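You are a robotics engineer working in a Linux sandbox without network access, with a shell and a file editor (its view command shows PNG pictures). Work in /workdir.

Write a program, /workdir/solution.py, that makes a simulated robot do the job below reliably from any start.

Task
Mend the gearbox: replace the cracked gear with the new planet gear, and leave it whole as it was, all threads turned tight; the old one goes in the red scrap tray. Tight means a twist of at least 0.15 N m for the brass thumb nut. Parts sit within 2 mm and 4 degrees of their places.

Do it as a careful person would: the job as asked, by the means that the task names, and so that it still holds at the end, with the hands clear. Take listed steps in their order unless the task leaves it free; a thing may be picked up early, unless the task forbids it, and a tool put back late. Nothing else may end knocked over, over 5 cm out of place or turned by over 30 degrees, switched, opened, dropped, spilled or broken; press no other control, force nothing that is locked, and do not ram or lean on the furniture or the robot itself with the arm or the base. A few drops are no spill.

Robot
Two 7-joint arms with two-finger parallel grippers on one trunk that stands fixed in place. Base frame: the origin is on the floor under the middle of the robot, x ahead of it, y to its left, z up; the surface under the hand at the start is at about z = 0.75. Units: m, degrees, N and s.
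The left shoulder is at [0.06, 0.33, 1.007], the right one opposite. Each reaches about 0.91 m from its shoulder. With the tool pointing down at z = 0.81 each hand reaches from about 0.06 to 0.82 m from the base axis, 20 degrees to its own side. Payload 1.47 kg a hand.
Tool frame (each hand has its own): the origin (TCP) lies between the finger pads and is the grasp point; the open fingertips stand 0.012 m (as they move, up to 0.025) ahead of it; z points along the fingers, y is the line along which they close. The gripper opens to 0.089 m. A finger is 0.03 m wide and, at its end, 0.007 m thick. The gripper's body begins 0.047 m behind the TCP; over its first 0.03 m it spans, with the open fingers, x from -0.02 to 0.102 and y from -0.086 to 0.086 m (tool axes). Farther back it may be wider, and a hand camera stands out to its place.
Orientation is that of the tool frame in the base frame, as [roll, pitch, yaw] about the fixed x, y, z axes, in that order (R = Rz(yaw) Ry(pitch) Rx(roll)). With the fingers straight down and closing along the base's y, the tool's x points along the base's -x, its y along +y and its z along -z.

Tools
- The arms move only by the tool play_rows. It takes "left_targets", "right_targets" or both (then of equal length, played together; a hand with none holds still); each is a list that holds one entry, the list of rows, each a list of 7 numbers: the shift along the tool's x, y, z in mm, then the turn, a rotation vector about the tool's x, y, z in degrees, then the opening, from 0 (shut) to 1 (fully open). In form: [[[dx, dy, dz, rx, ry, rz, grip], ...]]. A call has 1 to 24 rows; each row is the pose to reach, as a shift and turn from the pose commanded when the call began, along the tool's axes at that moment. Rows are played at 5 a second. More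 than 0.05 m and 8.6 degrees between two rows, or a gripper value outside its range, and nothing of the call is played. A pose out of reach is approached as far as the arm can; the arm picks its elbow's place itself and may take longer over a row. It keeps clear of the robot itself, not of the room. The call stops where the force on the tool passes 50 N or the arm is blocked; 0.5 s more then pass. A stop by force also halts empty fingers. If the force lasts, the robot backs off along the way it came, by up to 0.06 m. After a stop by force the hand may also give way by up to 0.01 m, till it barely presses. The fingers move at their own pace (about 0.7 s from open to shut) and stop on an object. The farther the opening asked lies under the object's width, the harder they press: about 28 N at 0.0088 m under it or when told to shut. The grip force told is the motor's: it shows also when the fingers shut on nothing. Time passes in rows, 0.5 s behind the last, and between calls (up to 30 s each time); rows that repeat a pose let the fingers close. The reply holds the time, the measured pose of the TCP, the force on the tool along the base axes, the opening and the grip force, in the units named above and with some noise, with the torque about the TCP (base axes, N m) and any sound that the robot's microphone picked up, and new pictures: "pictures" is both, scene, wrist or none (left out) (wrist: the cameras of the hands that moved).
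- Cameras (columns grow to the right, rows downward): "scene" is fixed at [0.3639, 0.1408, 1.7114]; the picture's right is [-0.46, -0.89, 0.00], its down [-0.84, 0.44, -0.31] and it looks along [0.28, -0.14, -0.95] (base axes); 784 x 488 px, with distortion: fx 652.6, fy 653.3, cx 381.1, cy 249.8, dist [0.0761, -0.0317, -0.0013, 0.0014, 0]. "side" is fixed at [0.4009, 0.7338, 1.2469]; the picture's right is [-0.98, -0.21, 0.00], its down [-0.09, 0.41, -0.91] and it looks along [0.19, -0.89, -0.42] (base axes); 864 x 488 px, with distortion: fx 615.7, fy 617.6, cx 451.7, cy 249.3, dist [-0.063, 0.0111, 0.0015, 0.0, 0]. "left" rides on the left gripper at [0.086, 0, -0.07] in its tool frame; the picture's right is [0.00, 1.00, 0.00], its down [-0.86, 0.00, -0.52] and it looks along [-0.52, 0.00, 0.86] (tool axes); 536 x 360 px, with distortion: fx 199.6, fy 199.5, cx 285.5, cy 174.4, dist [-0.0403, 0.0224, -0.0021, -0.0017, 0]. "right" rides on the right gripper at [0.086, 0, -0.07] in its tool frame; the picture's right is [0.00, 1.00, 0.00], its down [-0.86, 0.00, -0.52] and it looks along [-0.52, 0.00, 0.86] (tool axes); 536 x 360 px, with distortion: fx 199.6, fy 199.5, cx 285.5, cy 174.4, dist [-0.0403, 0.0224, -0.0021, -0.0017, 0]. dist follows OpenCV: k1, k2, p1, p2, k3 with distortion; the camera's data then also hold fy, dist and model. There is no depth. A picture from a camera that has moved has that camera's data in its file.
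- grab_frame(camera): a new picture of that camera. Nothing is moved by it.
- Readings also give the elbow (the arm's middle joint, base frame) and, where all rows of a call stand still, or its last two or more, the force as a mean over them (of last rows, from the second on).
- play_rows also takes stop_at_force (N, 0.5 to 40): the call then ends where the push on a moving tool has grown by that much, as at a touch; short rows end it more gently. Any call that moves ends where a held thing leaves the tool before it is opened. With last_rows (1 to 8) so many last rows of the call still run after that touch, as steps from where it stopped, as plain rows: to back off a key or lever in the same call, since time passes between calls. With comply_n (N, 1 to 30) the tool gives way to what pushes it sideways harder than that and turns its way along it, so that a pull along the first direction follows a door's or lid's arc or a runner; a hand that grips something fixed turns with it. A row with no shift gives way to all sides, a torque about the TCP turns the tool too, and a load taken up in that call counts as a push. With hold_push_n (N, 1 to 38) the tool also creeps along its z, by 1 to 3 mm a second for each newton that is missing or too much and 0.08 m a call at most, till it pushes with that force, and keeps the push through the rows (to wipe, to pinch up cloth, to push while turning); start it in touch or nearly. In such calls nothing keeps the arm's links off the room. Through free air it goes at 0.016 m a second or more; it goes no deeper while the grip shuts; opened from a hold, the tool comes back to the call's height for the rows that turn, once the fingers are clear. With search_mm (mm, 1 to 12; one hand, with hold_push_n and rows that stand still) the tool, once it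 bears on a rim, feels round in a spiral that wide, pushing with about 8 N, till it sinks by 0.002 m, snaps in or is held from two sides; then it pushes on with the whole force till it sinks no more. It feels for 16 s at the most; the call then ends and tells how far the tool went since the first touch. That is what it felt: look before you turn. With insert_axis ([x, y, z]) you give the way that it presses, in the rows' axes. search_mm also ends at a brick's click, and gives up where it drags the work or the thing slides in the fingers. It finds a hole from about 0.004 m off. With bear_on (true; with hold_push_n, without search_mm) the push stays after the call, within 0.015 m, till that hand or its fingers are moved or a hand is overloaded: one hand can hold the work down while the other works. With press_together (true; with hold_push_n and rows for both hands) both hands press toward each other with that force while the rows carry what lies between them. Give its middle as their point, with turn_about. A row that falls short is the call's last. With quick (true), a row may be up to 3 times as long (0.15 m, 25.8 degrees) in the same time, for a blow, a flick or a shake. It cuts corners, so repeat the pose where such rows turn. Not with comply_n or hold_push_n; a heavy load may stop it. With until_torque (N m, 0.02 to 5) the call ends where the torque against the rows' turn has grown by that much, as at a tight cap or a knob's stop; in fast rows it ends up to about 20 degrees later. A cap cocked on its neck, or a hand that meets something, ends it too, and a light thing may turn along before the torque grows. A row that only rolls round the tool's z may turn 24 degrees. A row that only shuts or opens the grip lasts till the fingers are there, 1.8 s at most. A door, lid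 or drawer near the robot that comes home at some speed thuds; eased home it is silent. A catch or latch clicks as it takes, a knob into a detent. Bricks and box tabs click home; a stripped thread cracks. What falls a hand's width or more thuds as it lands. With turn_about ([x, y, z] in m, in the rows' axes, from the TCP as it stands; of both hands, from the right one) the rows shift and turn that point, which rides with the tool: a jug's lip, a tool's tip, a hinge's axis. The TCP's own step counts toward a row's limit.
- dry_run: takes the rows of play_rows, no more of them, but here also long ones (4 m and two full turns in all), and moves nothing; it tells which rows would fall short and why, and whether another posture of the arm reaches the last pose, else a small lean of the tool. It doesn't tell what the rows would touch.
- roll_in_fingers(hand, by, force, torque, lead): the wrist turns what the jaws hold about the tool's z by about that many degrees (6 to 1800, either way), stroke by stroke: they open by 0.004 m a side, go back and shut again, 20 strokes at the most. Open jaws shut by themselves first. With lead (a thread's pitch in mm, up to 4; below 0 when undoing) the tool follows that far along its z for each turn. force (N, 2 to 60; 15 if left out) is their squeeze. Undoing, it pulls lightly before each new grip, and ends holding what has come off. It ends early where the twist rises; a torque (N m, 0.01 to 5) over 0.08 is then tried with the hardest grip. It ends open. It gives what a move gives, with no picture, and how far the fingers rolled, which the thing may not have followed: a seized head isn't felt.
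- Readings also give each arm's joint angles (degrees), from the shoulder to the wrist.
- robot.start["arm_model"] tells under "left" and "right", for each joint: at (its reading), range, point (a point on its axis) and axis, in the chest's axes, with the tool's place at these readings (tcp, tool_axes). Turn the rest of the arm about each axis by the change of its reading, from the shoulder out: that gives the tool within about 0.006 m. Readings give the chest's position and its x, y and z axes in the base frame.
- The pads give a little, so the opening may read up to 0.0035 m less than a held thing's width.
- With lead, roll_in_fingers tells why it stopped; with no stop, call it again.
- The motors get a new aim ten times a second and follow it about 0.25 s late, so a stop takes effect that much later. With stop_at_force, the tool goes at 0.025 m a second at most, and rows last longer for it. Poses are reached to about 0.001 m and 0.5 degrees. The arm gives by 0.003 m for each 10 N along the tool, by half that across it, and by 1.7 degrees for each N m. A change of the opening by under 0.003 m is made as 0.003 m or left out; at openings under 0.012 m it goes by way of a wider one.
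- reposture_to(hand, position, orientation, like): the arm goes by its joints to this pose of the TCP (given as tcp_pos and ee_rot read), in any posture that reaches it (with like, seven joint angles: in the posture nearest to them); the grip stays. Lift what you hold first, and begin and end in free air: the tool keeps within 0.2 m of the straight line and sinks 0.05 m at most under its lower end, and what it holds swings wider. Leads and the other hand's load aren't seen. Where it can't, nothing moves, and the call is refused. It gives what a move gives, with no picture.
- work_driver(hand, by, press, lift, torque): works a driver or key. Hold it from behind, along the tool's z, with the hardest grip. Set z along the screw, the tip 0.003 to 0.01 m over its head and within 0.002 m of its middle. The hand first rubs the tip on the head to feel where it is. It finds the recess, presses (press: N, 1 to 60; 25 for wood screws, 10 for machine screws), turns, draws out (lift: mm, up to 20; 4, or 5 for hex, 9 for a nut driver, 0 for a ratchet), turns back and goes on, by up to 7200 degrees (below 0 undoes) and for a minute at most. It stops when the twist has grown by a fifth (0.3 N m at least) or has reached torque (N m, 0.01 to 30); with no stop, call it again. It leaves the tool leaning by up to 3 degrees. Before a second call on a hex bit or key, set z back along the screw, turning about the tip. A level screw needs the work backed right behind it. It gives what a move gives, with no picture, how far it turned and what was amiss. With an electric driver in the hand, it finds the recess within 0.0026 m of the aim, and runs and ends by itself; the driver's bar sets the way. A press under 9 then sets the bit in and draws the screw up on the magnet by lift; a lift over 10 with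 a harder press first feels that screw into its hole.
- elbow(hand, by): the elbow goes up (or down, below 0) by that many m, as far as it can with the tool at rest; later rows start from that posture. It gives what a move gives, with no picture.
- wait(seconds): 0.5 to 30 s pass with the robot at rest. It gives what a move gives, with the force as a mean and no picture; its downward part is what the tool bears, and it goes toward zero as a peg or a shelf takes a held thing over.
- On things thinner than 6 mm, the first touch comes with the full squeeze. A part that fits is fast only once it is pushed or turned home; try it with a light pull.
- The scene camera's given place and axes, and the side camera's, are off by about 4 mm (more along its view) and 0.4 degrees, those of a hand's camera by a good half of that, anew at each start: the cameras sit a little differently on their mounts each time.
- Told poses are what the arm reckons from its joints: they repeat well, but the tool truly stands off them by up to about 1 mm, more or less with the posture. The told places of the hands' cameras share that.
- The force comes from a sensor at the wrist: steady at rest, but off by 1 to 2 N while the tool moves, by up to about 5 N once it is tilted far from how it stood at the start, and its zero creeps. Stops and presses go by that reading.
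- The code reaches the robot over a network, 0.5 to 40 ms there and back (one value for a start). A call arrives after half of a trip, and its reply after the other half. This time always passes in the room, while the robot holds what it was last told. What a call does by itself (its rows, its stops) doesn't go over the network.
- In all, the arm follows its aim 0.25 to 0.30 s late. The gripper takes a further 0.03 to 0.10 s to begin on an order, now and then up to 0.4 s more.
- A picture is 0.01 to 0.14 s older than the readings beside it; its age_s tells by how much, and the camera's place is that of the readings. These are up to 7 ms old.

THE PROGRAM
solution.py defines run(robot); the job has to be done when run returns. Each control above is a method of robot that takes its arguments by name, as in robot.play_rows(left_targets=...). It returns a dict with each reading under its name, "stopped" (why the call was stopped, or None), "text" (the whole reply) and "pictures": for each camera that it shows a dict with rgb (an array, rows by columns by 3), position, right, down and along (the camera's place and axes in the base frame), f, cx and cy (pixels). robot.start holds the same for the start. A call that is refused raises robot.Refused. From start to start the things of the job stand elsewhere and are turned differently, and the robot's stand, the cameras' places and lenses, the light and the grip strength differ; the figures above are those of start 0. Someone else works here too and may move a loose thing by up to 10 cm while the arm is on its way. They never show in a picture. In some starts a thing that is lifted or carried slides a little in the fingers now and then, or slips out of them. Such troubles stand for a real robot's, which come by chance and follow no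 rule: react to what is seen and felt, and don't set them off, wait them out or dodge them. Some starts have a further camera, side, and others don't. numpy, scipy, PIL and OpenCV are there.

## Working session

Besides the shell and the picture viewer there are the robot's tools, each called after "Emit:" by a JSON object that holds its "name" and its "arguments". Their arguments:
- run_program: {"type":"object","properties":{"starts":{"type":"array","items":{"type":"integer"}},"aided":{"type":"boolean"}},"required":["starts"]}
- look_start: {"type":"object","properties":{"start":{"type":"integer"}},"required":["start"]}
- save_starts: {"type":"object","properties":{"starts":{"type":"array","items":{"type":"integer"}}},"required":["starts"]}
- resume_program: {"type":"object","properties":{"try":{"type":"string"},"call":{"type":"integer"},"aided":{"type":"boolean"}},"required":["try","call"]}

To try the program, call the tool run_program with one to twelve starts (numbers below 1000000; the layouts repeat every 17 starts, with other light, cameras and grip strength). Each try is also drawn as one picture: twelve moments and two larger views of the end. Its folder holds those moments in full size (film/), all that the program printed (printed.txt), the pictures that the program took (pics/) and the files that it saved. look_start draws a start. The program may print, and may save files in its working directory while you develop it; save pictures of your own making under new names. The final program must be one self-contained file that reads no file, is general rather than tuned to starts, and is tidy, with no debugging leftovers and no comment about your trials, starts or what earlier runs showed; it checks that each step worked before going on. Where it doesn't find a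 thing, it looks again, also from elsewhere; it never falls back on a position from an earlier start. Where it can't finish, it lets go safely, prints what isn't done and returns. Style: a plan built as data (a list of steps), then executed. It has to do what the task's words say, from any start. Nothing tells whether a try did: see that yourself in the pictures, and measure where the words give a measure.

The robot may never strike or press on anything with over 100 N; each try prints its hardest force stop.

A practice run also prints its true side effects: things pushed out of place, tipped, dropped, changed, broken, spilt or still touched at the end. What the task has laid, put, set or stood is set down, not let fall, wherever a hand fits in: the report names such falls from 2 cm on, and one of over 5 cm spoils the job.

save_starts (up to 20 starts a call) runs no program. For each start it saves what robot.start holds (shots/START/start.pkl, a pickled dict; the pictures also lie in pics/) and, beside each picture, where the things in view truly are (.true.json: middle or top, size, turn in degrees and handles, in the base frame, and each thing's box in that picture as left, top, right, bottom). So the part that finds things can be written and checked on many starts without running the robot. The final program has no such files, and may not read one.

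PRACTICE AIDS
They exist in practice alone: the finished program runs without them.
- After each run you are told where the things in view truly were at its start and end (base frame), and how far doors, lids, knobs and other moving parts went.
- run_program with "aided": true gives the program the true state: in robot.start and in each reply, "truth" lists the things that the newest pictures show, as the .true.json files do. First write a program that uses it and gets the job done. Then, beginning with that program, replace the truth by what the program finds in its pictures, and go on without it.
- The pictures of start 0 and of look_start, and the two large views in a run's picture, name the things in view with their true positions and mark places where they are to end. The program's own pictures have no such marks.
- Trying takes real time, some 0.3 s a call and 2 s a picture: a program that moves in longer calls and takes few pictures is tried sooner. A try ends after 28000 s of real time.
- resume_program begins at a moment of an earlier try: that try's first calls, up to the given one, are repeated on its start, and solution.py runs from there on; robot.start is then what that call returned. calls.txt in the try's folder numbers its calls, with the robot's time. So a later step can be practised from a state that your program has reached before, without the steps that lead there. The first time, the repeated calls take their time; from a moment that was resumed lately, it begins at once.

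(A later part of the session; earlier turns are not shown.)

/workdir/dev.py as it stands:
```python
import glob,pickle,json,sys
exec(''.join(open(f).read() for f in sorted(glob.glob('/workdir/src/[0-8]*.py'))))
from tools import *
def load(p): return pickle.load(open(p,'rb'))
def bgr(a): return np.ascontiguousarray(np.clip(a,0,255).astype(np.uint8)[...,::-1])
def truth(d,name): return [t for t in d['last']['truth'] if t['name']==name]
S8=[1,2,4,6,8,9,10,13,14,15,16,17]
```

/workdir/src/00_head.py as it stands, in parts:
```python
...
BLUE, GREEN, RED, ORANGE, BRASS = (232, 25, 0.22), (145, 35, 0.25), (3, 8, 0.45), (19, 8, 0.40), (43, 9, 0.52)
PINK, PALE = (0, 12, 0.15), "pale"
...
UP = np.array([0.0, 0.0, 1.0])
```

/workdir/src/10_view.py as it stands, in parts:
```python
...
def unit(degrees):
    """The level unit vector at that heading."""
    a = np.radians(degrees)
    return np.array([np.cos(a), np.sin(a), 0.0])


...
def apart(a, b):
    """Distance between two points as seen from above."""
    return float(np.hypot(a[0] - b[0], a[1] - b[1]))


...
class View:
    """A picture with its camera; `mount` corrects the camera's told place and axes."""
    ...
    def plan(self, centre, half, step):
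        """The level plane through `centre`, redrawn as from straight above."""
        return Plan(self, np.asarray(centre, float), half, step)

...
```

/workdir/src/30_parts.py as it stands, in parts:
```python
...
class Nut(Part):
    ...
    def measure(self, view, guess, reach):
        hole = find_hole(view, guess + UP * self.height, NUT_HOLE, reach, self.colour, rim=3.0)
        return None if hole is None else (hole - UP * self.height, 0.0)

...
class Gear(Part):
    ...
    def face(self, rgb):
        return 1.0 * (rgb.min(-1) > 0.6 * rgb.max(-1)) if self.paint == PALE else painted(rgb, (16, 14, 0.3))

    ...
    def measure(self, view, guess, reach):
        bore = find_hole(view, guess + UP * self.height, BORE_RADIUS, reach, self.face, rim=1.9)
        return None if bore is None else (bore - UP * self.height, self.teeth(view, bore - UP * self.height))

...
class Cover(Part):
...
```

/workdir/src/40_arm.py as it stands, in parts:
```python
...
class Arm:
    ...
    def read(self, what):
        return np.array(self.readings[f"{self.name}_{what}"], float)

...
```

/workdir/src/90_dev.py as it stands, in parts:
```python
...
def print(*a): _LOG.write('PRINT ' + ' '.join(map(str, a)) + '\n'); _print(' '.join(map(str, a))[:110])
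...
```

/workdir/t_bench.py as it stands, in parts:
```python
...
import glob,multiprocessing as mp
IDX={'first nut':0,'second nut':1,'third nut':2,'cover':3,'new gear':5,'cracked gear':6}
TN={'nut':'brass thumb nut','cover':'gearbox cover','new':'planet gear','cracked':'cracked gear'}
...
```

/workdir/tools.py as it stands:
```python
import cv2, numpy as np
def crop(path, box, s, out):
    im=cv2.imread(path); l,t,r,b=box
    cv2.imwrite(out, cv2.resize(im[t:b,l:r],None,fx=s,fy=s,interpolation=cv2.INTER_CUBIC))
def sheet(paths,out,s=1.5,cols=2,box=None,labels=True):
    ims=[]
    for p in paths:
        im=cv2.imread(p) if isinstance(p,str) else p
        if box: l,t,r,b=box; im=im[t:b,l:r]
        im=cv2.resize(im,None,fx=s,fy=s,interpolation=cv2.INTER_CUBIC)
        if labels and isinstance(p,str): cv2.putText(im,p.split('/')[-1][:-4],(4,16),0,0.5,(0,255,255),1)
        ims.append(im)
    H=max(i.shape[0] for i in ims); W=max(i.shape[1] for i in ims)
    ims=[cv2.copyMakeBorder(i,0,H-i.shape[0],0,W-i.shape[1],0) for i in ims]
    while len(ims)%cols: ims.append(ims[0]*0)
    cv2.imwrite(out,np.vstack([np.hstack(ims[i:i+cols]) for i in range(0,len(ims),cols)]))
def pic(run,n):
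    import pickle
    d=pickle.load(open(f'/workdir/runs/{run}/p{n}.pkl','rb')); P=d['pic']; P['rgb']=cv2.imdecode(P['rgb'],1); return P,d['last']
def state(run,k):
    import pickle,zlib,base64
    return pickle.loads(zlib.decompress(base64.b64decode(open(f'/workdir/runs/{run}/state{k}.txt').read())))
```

```bash
cd /workdir && export OMP_NUM_THREADS=1 && cat > /tmp/a.py <<'E'
import sys,re; sys.path.insert(0,'/workdir')
from dev import *
P,l=pic('020_start22',235); v=View(P)
g=np.array([.6717,.0184,.7522+.02])
pl=v.plan(g,0.03,0.0002)
gear=Gear('g',ORANGE)
sheet([P['rgb'][...,::-1].copy(), pl.rgb[...,::-1].astype(np.uint8), np.dstack([(gear.face(pl.rgb)*255).astype(np.uint8)]*3)],'v/a.png',s=1.2,cols=3)
for d in sorted(glob.glob('runs/020_*')):
    L=open(d+'/log.txt').read().split('\n'); out=[];cur=None
    for l in L:
        if l.startswith('STEP'): cur=[]; out.append(cur)
        m=re.search(r' l n\d+ .* j\[(-?\d+), (-?\d+), (-?\d+)',l)
        if m: cur.append(int(m[1]))
    print(d[9:],[max(c,key=abs) if c else '-' for c in out])
E
python3 /tmp/a.py
```

```text
start18 [-4, -11, 33, 18, 49, 67, 170, 175, 175, -33, -124, -130, -129, -120, -117, -126, -129]
start19 [-10, -19, 31, 16, 46, 60, 90, 59, 36, 38, 31, 16, 45, 26, 31, -27, -28]
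start20 [13, 4, 46, 25, 58, 88, 99, 75, 39, 64, 14, -21, 38, -26, 27, -28, -28]
start21 [-6, -16, 38, 30, 39, 53, 61, 33, 24, -28, 20, -23, 35, 35, 39, -24, -24]
start22 [-12, -17, 30, 16, 46, 61, 90, 61, 36, 60, 39, 27, 61, 49, 40, 38, 11]
start23 [-8, -19, 30, 16, 46, 59, 95, 63, 37, 63, 64, 48, 72, 89, 74, 6, -27]
start24 [-9, -18, 37, 27, 41, 57, 70, 40, 24, 59, 44, 18, 46, 53, 47, 39, 17]
start25 [-7, -16, 32, 17, 47, 60, 90, 41, 38, 40, 32, 44, 59, 43, 43, 41, 12]
start26 [-10, -13, 32, 17, 47, 62, 114, 81, 46, 81, 15, -5, 40, -25, 26, -39, -39]
start27 [1, -6, 43, 30, 54, 77, 106, 75, 44, 68, 74, 59, 75, 102, 108, 54, 40]
start28 [-7, -17, 30, 16, 45, 57, 93, 62, 38, 41, 8, -33, 32, -31, -73, -83, -83]
start29 [-6, -16, 36, 27, 41, 56, 69, 41, 24, 24, 25, 16, 43, 42, 38, 36, -23]
```

View /workdir/v/a.png

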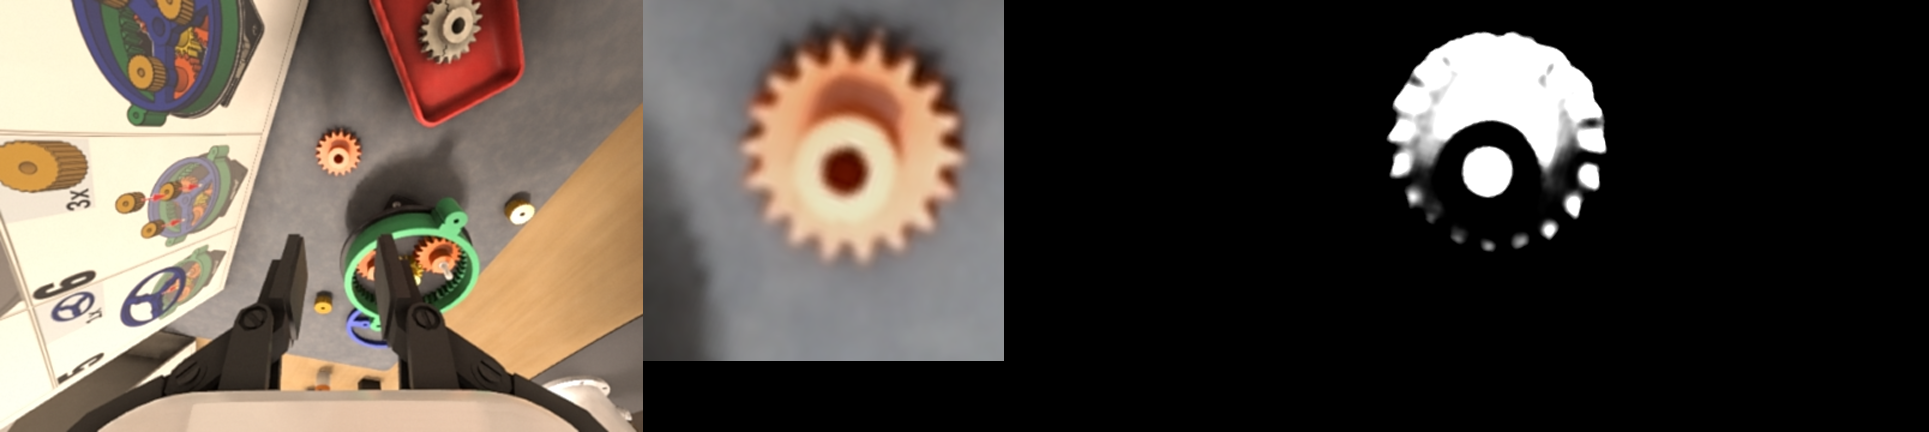

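```bash
cd /workdir && export OMP_NUM_THREADS=1 && awk '/STEP 6/,/STEP 7/' runs/020_start18/log.txt | grep '#' | sed -E 's/^ *(#[0-9]+) t[0-9]+ play l (n[0-9]+) .* -> (\[[^]]*\]) (\[[^]]*\]).* (j\[[^]]*\]).*/\1 \2 \3 \5/' | awk 'NR%3==1 || NR>42' | cut -c1-100; awk '/STEP 7/,/STEP 8/' runs/020_start18/log.txt | grep '#' | head -2 | cut -c1-200
cat > t_meas.py <<'E'
import sys,re; sys.path.insert(0,'/workdir')
from dev import *
import os
def cases():
    rows=[]
    for d in sorted(glob.glob('runs/0[1-9][0-9]_start*')):
        if int(d[5:8])<12 or not os.path.exists(d+'/state4.txt'): continue
        L=open(d+'/log.txt').read(); st=state(d[5:],4); mounts={'left':st[1]['mount'],'right':st[2]['mount']}
        for m in re.finditer(r'\n  measure\((new gear|cracked gear|\w+ nut|cover),pic(\d+),\[(.*?)\],([\d.]+)\) = ',L):
            n=int(m[2]); g=np.array(m[3].split(),float)/1000
            try: P,l=pic(d[5:],n)
            except Exception: continue
            key={'new gear':'planet','cracked gear':'cracked','cover':'gearbox cover'}.get(m[1],'brass')
            tr=[t for t in l.get('truth',[]) if t['name'].startswith(key)]
            if not tr: continue
            t=min(tr,key=lambda t:np.linalg.norm(np.array(t['centre'])-g))
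            call=re.search(rf'#{n} t\d+ (\w+) +(\S+)',L); hand='right' if call[2] in('r','camera=right') else 'left'
            rows.append((d[5:],n,m[1],g,float(m[4]),np.array(t['centre']),t['yaw'],t['tilt'],mounts[hand]))
    return rows
if 'new' in sys.argv or not os.path.exists('meas_cases.pkl'): pickle.dump(cases(),open('meas_cases.pkl','wb'))
rows=load('meas_cases.pkl'); mk={'new gear':lambda:Gear('g',ORANGE),'cracked gear':lambda:Gear('g',PALE),'cover':lambda:Cover('c',BLUE)}
E={}
for run,n,name,g,reach,tc,ty,tt,mount in rows:
    kind=name if name in mk else 'nut'
    if len(sys.argv)>1 and sys.argv[-1]!='new' and sys.argv[-1] not in kind: continue
    part=mk.get(name,lambda:Nut('n',BRASS))(); P,l=pic(run,n); f=part.measure(View(P,mount),g,reach)
    there=apart(g,tc)<reach and tt<10
    if f is None:
        if there: print('MISS',run,n,name,reach,round(apart(g,tc)*1000,1))
        continue
    e=apart(f[0],tc)*1000; E.setdefault((kind,reach),[]).append(e)
    if e>3: print('FAR',run,n,name,reach,round(e,1),there,tt)
for k,e in E.items(): print(k,len(e),np.percentile(e,[50,90,100]).round(1))
E
python3 t_meas.py new
```

```text
#140 n12 [436.2, 160.3, 889.8] j[104, -22, -77, 135, -27, 54, -95]
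#143 n1 [571.0, 54.7, 859.0] j[161, -46, -118, 96, -44, 66, -129]
#146 n1 [571.1, 54.8, 859.6] j[170, -37, -132, 97, -31, 60, 175]
#149 n1 [571.8, 54.4, 859.2] j[154, -68, -95, 93, -69, 84, -119]
#152 n1 [571.7, 54.1, 859.8] j[169, -38, -132, 97, -32, 60, 176]
#155 n13 [572.4, 53.2, 859.4] j[154, -68, -95, 93, -69, 84, -119]
#158 n13 [571.7, 53.7, 860.5] j[169, -38, -131, 96, -32, 61, 176]
#161 n1 [571.8, 53.6, 860.5] j[169, -38, -131, 96, -32, 61, 176]
#164 n1 [572.1, 54.3, 860.6] j[154, -68, -94, 93, -69, 85, -119]
#167 n1 [571.7, 53.9, 861.2] j[170, -37, -133, 96, -30, 60, 176]
#170 n1 [571.7, 54.2, 861.4] j[154, -68, -95, 93, -68, 84, -120]
#173 n1 [571.5, 53.9, 862.1] j[170, -37, -133, 97, -30, 60, 175]
#176 n13 [571.3, 53.6, 862.5] j[154, -68, -95, 93, -68, 84, -120]
#179 n13 [571.5, 54.1, 862.7] j[170, -37, -132, 96, -31, 61, 176]
#182 n1 [571.6, 54.1, 862.8] j[169, -37, -131, 96, -31, 61, 176]
#183 n14 [571.6, 54.3, 862.2] j[154, -68, -94, 93, -68, 85, -119]
#184 n1 [571.5, 54.3, 862.2] j[154, -68, -94, 93, -68, 85, -119]
#185 n1 [571.5, 54.5, 862.3] j[154, -68, -94, 93, -68, 85, -119]
#186 n13 [571.7, 54.2, 862.8] j[169, -37, -131, 96, -31, 61, 176]
#187 n1 [571.7, 54.3, 865.8] j[169, -37, -131, 96, -31, 61, 176]
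#188 n1 [571.8, 54.8, 871.8] j[169, -37, -131, 96, -31, 62, 176]
#189 n7 [487.1, 21.2, 872.1] j[162, -32, -118, 110, -33, 58, 142]
#190 n9 [487.4, 20.4, 871.5] j[152, -59, -94, 107, -61, 78, -36]
#191 n1 [486.5, 20.6, 871.9] j[152, -59, -94, 107, -61, 78, -36]
#192 n3 [486.3, 19.7, 810.1] j[153, -63, -101, 109, -67, 72, -34]
#193 n3 [486.5, 20.2, 788.4] j[154, -64, -103, 109, -68, 70, -33]
#194 n17 [486.6, 20.3, 780.5] j[154, -65, -104, 110, -69, 70, -33]
#195 n1 [486.6, 20.3, 780.5] j[154, -65, -104, 110, -69, 70, -33]
#196 n4 [486.3, 20.5, 889.8] j[151, -57, -93, 106, -59, 79, -36]
    #197 t302 play l n2 [0.0, 0.0, -0.0, 0.0, 0.0, 25.2, 0.3] -> [485.8, 19.9, 890.3] [-179.7, 0.1, -135.3] F[0.8, 0.1, 0.3] T0.0 w24.6 j[151, -61, -90, 106, -62, 82, -60] 
    #198 t304 play l n6 [-131.8, -46.7, 0.2, -0.1, 0.1, 45.0, 0.3] -> [612.4, 79.9, 890.3] [-179.9, 0.0, 179.6] F[0.9, -0.1, 0.0] T0.0 w24.6 j[155, -68, -94, 84, -68, 89, -122] 
FAR 012_start0 243 cracked gear 0.012 3.4 True 0
FAR 012_start7 245 cracked gear 0.012 5.8 True 0
FAR 012_start7 256 new gear 0.018 4.3 True 0
FAR 012_start7 292 new gear 0.018 7.4 True 0
MISS 014_start3 251 new gear 0.018 8.7
MISS 014_start3 262 new gear 0.018 16.0
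FAR 017_start10 487 cracked gear 0.018 9.6 True 0
FAR 017_start13 235 cracked gear 0.018 8.5 True 0
FAR 018_start14 717 third nut 0.007 6.4 True 1
FAR 018_start6 531 third nut 0.018 4.9 True 0
FAR 018_start7 481 new gear 0.018 8.0 True 0
FAR 018_start7 513 new gear 0.018 5.5 True 0
FAR 019_start16 1146 second nut 0.007 3.3 True 0
MISS 019_start3 422 new gear 0.018 1.5
FAR 020_start18 367 second nut 0.007 3.5 True 1
FAR 020_start22 235 new gear 0.018 12.4 True 0
FAR 020_start24 296 new gear 0.018 5.2 True 0
MISS 020_start25 513 second nut 0.003 1.4
FAR 020_start28 472 third nut 0.007 3.6 True 1
('cracked gear', 0.018) 37 [1.  1.8 9.6]
('cracked gear', 0.012) 3 [3.4 5.3 5.8]
('new gear', 0.018) 73 [ 0.8  2.3 12.4]
('new gear', 0.007) 50 [1.  1.7 2.4]
('cover', 0.018) 69 [1.  1.7 2. ]
('nut', 0.018) 158 [0.9 1.8 4.9]
('nut', 0.007) 147 [1.  2.2 6.4]
('nut', 0.003) 88 [0.7 1.5 2.3]
```

```bash
cd /workdir && export OMP_NUM_THREADS=1 && cat > t_show.py <<'E'
import sys,re; sys.path.insert(0,'/workdir')
from dev import *
rows=load('meas_cases.pkl'); mk={'new gear':lambda:Gear('g',ORANGE),'cracked gear':lambda:Gear('g',PALE),'cover':lambda:Cover('c',BLUE)}
want=[tuple(a.split(':')) for a in sys.argv[1:]]; ims=[]
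for w in want:
  for run,n,name,g,reach,tc,ty,tt,mount in rows:
    if (run,str(n))==w and (name!='third nut' and name!='first nut' or reach>0.003):
        part=mk.get(name,lambda:Nut('n',BRASS))(); P,l=pic(run,n); v=View(P,mount); f=part.measure(v,g,reach)
        top=g+UP*part.height; pl=v.plan(top,0.035,0.00025); im=bgr(pl.rgb)
        px=lambda p:tuple(int(x) for x in (p[:2]-top[:2]+0.035)/0.00025)
        cv2.drawMarker(im,px(tc),(0,255,0),0,8); 
        if f: cv2.drawMarker(im,px(f[0]),(255,0,0),1,8)
        cv2.putText(im,f'{run[:3]}_{run[9:]}:{n} dz{1000*(tc[2]-part.height/2-g[2]):.0f}',(4,14),0,0.45,(0,255,255),1); ims.append(im); break
sheet(ims,'v/a.png',s=1,cols=6)
E
python3 t_show.py 012_start7:{245,256,292} 014_start3:{251,262} 017_start10:487 017_start13:235 018_start14:717 018_start6:531 018_start7:{481,513} 019_start16:1146 019_start3:422 020_start18:367 020_start22:235 020_start24:296 020_start25:513 020_start28:472
```

```text
(no output)
```

View /workdir/v/a.png

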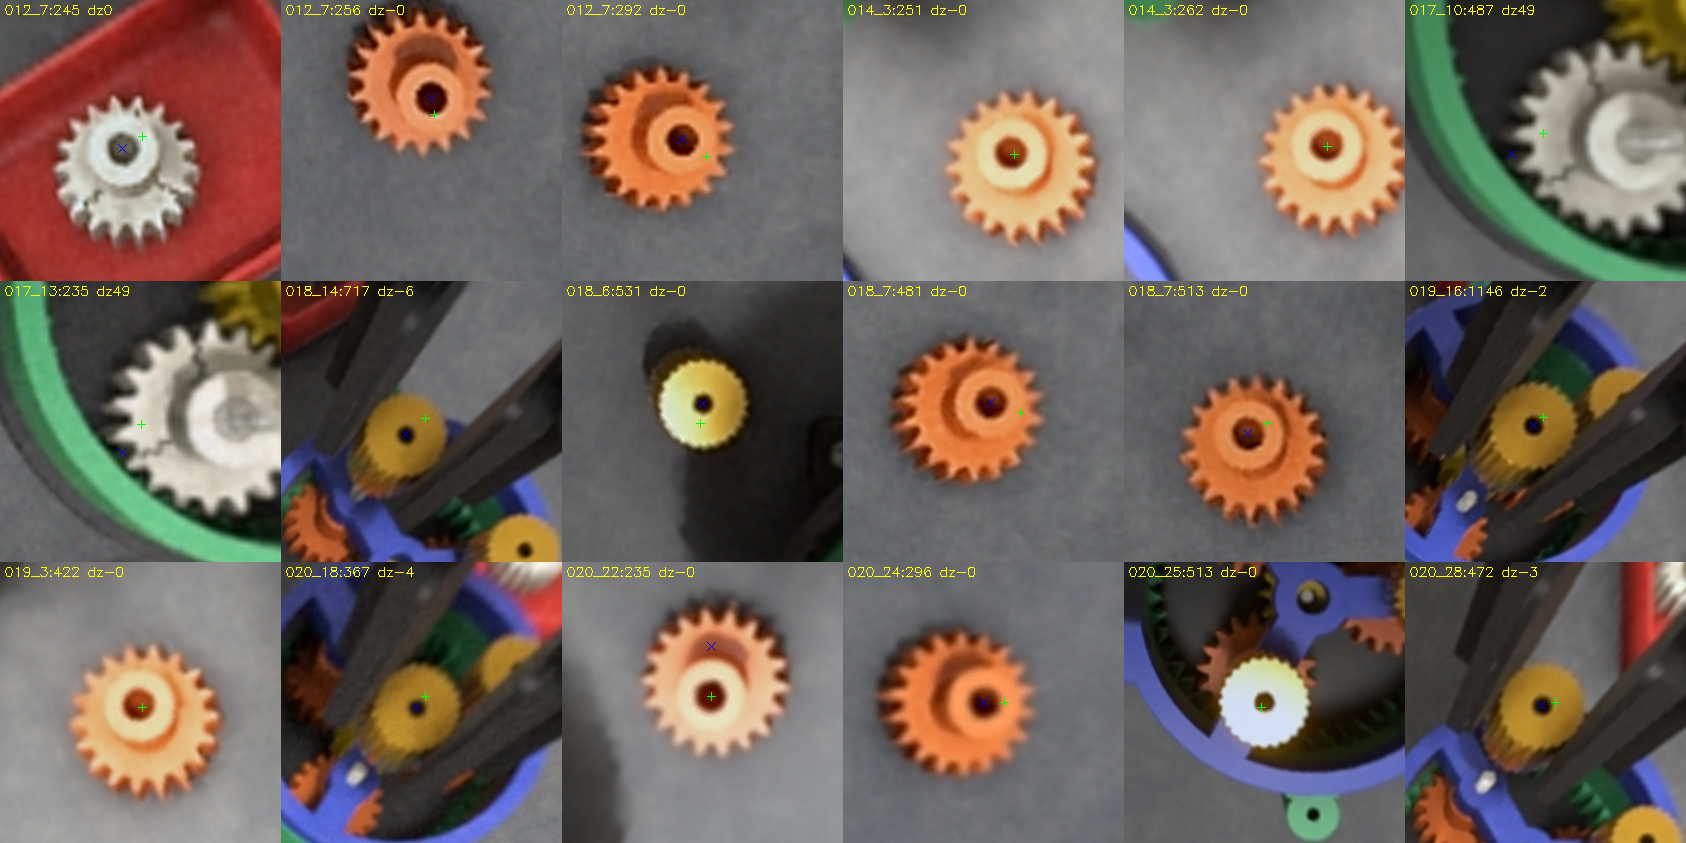

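```bash
cd /workdir && export OMP_NUM_THREADS=1 && sed -n 356,400p runs/020_start24/log.txt | grep -v "^      truth" | cut -c1-220; grep -h "truth" runs/020_start24/log.txt | grep -o "cracked \[[^]]*\]" | uniq -c; cat > /tmp/a.py <<'E'
import sys,re; sys.path.insert(0,'/workdir')
from dev import *
rows=load('meas_cases.pkl'); mk={'new gear':lambda:Gear('g',ORANGE),'cracked gear':lambda:Gear('g',PALE),'cover':lambda:Cover('c',BLUE)}
for run,n,name,g,reach,tc,ty,tt,mount in rows:
    if not mount.any():
        part=mk.get(name,lambda:Nut('n',BRASS))(); P,l=pic(run,n); v=View(P,mount); f=part.measure(v,g,reach)
        if f: 
            yaw=l['right_ee_rot'][2]-180; e=(f[0]-tc)*1000
            print(run,n,name,'along %.1f across %.1f'%(e@unit(yaw),e@unit(yaw+90)),'lean',l['right_ee_rot'][1])
import collections
M={r[0][4:]:r[-1] for r in rows if r[-1].any()}
for k,m in M.items(): print(k,(m[:3]*1000).round(1),np.degrees(m[3:]).round(2))
E
python3 /tmp/a.py
```

```text
  teeth(cracked gear,pic251,[474.6 109.7 752.2]) = 1.345 [0.0s]
  measure(cracked gear,pic251,[475.4 110.  752.2],0.018) = ([474.6 109.7 752.2],1.345) [0.0s]
  look_closely(,cracked gear,[475.4 110.  750. ]) = (pic251,True) [0.1s]
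  locate(,cracked gear) = pic251 [0.1s]
    #252 t432 play l n4 [-0.4, -0.0, -106.9, -0.0, 0.1, 0.1, 0.4] -> [492.2, 114.7, 996.9] [-179.9, -0.1, -164.6] F[0.5, -0.2, 0.0] T-0.01 w36.0 j[37, 2, -10, 110, 0, 68, -138] 
    #253 t434 play l n9 [62.0, 198.8, -145.0, -0.0, -0.1, -12.5, 0.4] -> [379.2, 291.0, 1141.6] [-179.9, -0.1, -152.1] F[0.3, 0.0, 0.1] T0.0 w36.0 j[33, -30, -18, 114, -9, 94, -135] 
    #254 t439 play r n17 [105.0, 395.1, 252.2, 0.1, -0.0, -49.2, 0.3] -> [471.7, 108.6, 892.1] [179.7, 0.0, -158.5] F[0.5, -0.5, -0.9] T-0.01 w28.8 j[19, 34, 36, 89, -22, 64, -142] 
    #255 t444 play r n11 [-0.0, -0.1, 99.3, 0.0, -0.0, 0.0, 0.3] -> [471.1, 109.6, 792.0] [179.7, 0.0, -158.5] F[0.8, -0.5, -0.6] T-0.01 w28.8 j[21, 42, 32, 94, -27, 52, -138] stop_at_force=6
    #256 t448 play r n12 [-0.0, -0.2, 11.1, 0.0, -0.0, 0.0, 0.3] -> [470.8, 109.6, 780.1] [179.7, 0.0, -158.5] F[0.8, -0.5, -0.8] T0.0 w28.8 j[21, 43, 32, 94, -28, 51, -138] stop_at_force=2.5
    #257 t448 play r n1 [-0.1, -0.2, -8.0, 0.0, -0.0, 0.0, 0.3] -> [471.2, 109.2, 789.5] [179.7, 0.1, -158.5] F[0.7, -0.3, -1.0] T0.0 w28.8 j[20, 42, 32, 94, -27, 52, -138] 
    #258 t449 play r n1 [0.0, 0.0, 0.0, 0.0, 0.0, 0.0, 0.0] -> [470.9, 109.1, 788.5] [179.7, 0.0, -158.5] F[0.7, -0.6, -0.8] T0.0 w0.0 j[21, 42, 32, 94, -27, 52, -138] 
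    #259 t450 play r n1 [0.0, 0.0, 0.0, 0.0, 0.0, 0.0, 0.3] -> [471.0, 109.1, 789.5] [179.7, 0.0, -158.5] F[0.7, -0.6, -0.8] T-0.01 w28.8 j[20, 42, 32, 94, -27, 52, -138] 
  take(,cracked gear,(0.1909,right,[471.8 108.6 752.2],21.35,0)) !! Again('the fingers did not get hold of the cracked gear')
PRINT trying again: the fingers did not get hold of the cracked gear
    #260 t455 play r n4 [0.4, 0.8, -101.6, 0.1, 0.0, -0.1, 0.3] -> [470.6, 109.2, 890.7] [179.7, 0.0, -158.5] F[0.8, -0.5, -0.9] T-0.01 w28.8 j[18, 34, 37, 90, -22, 63, -141] stop_at_force=15
    #261 t456 play r n4 [0.3, 0.3, -106.8, 0.0, 0.0, 0.0, 0.3] -> [469.7, 109.5, 997.6] [-179.9, 0.0, -158.4] F[1.0, -0.1, -1.1] T-0.01 w28.8 j[19, 30, 39, 77, -19, 79, -144] 
    #262 t460 play r n15 [230.6, -338.4, -144.8, -0.0, 0.0, 49.4, 0.3] -> [378.5, -289.3, 1141.7] [-180.0, 0.0, 152.1] F[1.0, 0.0, -1.0] T0.0 w28.8 j[-11, -29, 12, 114, 6, 94, -152] 
    #263 t465 play l n19 [-21.6, -481.9, 252.0, 1.2, -4.9, 27.9, 0.4] -> [624.5, -125.4, 890.7] [180.0, 5.2, -179.8] F[0.4, 0.0, 0.2] T0.0 w36.0 j[41, 61, -4, 36, 0, 78, -140] 
    #264 t467 play l n2 [0.0, 0.0, 0.0, 0.0, 0.0, 0.0, 0.4] -> [624.5, -125.4, 890.8] [180.0, 5.2, -179.8] F[0.1, -0.1, 0.3] T-0.01 w36.0 j[41, 61, -4, 36, 0, 78, -140] pictures=wrist
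  measure(scrap tray,pic264,[ 617.4 -134.5  752.2],0.018) = ([ 617.2 -134.8  752.2],148) [0.0s]
  look_closely(,scrap tray,[ 617.4 -134.5  752.2]) = (pic264,True) [0.2s]
  locate(,scrap tray) = pic264 [0.2s]
  measure(cracked gear,pic264,[ 617.2 -134.8  755.2],0.025) = None [0.0s]
    #265 t470 play l n10 [132.0, 235.8, -11.6, -0.1, 5.1, -1.3, 0.4] -> [491.6, 110.4, 889.8] [-179.9, 0.1, -178.5] F[0.1, 0.1, 0.4] T-0.01 w36.0 j[35, 8, -8, 121, 1, 51, -153] 
    #266 t470 play l n2 [0.0, 0.0, 0.0, 0.0, 0.0, 0.0, 0.4] -> [491.9, 110.1, 889.9] [-180.0, 0.1, -178.5] F[0.3, 0.0, 0.3] T0.0 w36.0 j[35, 8, -8, 121, 1, 51, -153] pictures=wrist
  measure(cracked gear,pic266,[474.6 109.7 752.2],0.018) = None [0.0s]
  look_closely(,cracked gear,[474.6 109.7 752.2]) = (pic266,False) [0.1s]
  hints(cracked gear,pic266,[635.6  30.  752.2],0.35) = ([445.6 172.  752.2],[707.6 286.  752.2],[577.6 200.  752.2],[809.6  46.  752.2],[541.6 170.  752.2],[795.6 196.  752.2]) [0.1s]
    #267 t474 play l n12 [0.0, 0.0, -0.0, 0.0, 0.0, -274.8, 0.4] -> [492.0, 110.1, 890.0] [-179.9, 0.1, 96.3] F[-0.1, 0.1, 0.7] T0.0 w36.0 j[54, 9, -28, 120, 6, 52, 119] 
    #268 t476 play l n7 [-6.5, 34.6, -0.1, -0.0, 0.0, -45.1, 0.4] -> [527.1, 107.3, 889.9] [-179.8, 0.1, 141.3] F[0.2, 0.2, 0.0] T0.0 w36.0 j[59, 17, -36, 113, 12, 54, 158] 
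    #269 t477 play l n2 [0.0, 0.0, 0.0, 0.0, 0.0, 0.0, 0.4] -> [526.8, 107.3, 889.8] [-179.8, 0.2, 141.2] F[0.2, 0.1, 0.1] T-0.01 w36.0 j[59, 16, -36, 113, 12, 54, 158] pictures=wrist
  measure(cracked gear,pic269,[513.6 118.  752.2],0.018) = None [0.0s]
  look_closely(,cracked gear,[513.6 118.  752.2]) = (pic269,False) [0.1s]
    #270 t479 play l n7 [95.4, 14.4, -0.2, -0.0, 0.1, 45.1, 0.4] -> [461.6, 178.4, 889.8] [180.0, 0.2, 96.0] F[0.2, -0.1, 0.3] T0.0 w36.0 j[56, -2, -35, 133, -2, 49, 118] 
    #271 t481 play l n11 [0.0, 0.0, -0.0, 0.0, 0.0, 254.9, 0.4] -> [461.6, 178.6, 890.2] [-179.8, 0.2, -158.8] F[0.5, -0.3, 0.5] T0.0 w36.0 j[53, -2, -32, 133, -2, 49, -137] 
    #272 t482 play l n1 [0.1, -0.1, -0.0, -0.1, 0.0, -0.0, 0.4] -> [461.5, 178.2, 890.2] [-179.9, 0.2, -158.5] F[0.1, -0.2, 0.2] T0.0 w36.0 j[53, -2, -32, 133, -2, 49, -136] 
    #273 t483 play l n2 [0.0, 0.0, 0.0, 0.0, 0.0, 0.0, 0.4] -> [461.5, 178.2, 890.2] [-179.9, 0.2, -158.5] F[0.0, -0.2, 0.2] T0.0 w36.0 j[53, -2, -32, 133, -2, 49, -136] pictures=wrist
  teeth(cracked gear,pic273,[446.8 173.1 752.2]) = 1.606 [0.0s]
  measure(cracked gear,pic273,[445.6 172.  752.2],0.018) = ([446.8 173.1 752.2],1.606) [0.0s]
  look_closely(,cracked gear,[445.6 172.  752.2]) = (pic273,True) [0.2s]
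  locate(,cracked gear) = pic273 [0.5s]
     15 cracked [621, 56, 811]
      1 cracked [476, 110, 760]
      4 cracked [448, 174, 760]
      1 cracked [623, -134, 852]
     23 cracked [612, -135, 766]
012_start0 243 cracked gear along -1.4 across -3.1 lean 0.1
012_start1 250 cracked gear along -1.7 across -0.8 lean -0.4
012_start7 245 cracked gear along -2.1 across -5.4 lean 0.1
012_start7 256 new gear along -4.3 across -0.5 lean 5.2
012_start7 292 new gear along -5.9 across -4.5 lean 5.0
018_start6 531 third nut along -3.3 across -3.7 lean 15.0
018_start7 481 new gear along -5.3 across -6.0 lean -0.2
018_start7 513 new gear along -0.5 across -5.4 lean 0.1
020_start24 296 new gear along -5.1 across -0.8 lean 0.0
start0 [ 1.4  2.3 -0.4] [-0.03  0.02 -0.02]
start1 [ 0.6  1.8 -0.4] [-0.02  0.03  0.09]
start12 [-1.6  1.8 -6. ] [-0.02  0.02 -0.07]
start7 [3.2 1.2 2.6] [-0.09  0.11  0.03]
start3 [ 0.2 -0.9  2.4] [-0.01  0.02  0.05]
start10 [-0.5  0.3  0.7] [ 0.04  0.05 -0.03]
start13 [-1.6 -1.5  0.3] [-0.04 -0.01  0.02]
start14 [ 1.6  1.5 -2.9] [-0.18  0.07  0.  ]
start15 [-1.5 -3.   3. ] [-0.08 -0.02 -0.  ]
start16 [-0.6 -1.5 -4.4] [-0.05  0.03  0.01]
start2 [ 0.4 -1.7  1.3] [0.01 0.01 0.01]
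start4 [ 1.3 -2.3 -0.5] [-0.04  0.03  0.01]
start5 [-0.5 -2.1  1.1] [-0.11  0.01 -0.01]
start6 [ 0.5 -2.7 -1.3] [-0.11  0.04  0.  ]
start8 [ 1.  -0.  -1.9] [-0.15  0.01 -0.02]
start9 [ 1.4 -1.3 -0.4] [0.02 0.06 0.02]
start11 [ 3.5 -2.2 -1.9] [0.13 0.09 0.02]
start18 [ 0.8  2.  -1.9] [-0.05  0.03 -0.01]
start19 [-0.4 -0.2  0.6] [-0.08  0.03 -0.01]
start20 [ 1.1 -1.5  1.7] [-0.06  0.04  0.01]
start21 [ 0.8  0.5 -2.5] [-0.08  0.05 -0.02]
start22 [1.2 0.2 0.2] [-0.09  0.06  0.01]
start23 [-2.3 -0.8  1.3] [-0.02 -0.01  0.11]
start24 [-1.  -1.5 -0.2] [ 0.   -0.01  0.01]
start25 [-1.1  2.1 -1.6] [-0.15 -0.01  0.03]
start26 [ 1.  -0.7  0.2] [-0.05  0.05  0.03]
start27 [ 1.  -0.2 -5.5] [ 0.    0.03 -0.02]
start28 [ 0.9  0.7 -3.3] [-0.02  0.   -0.07]
start29 [ 0.5  0.8 -1.2] [-0.07  0.03  0.02]
```

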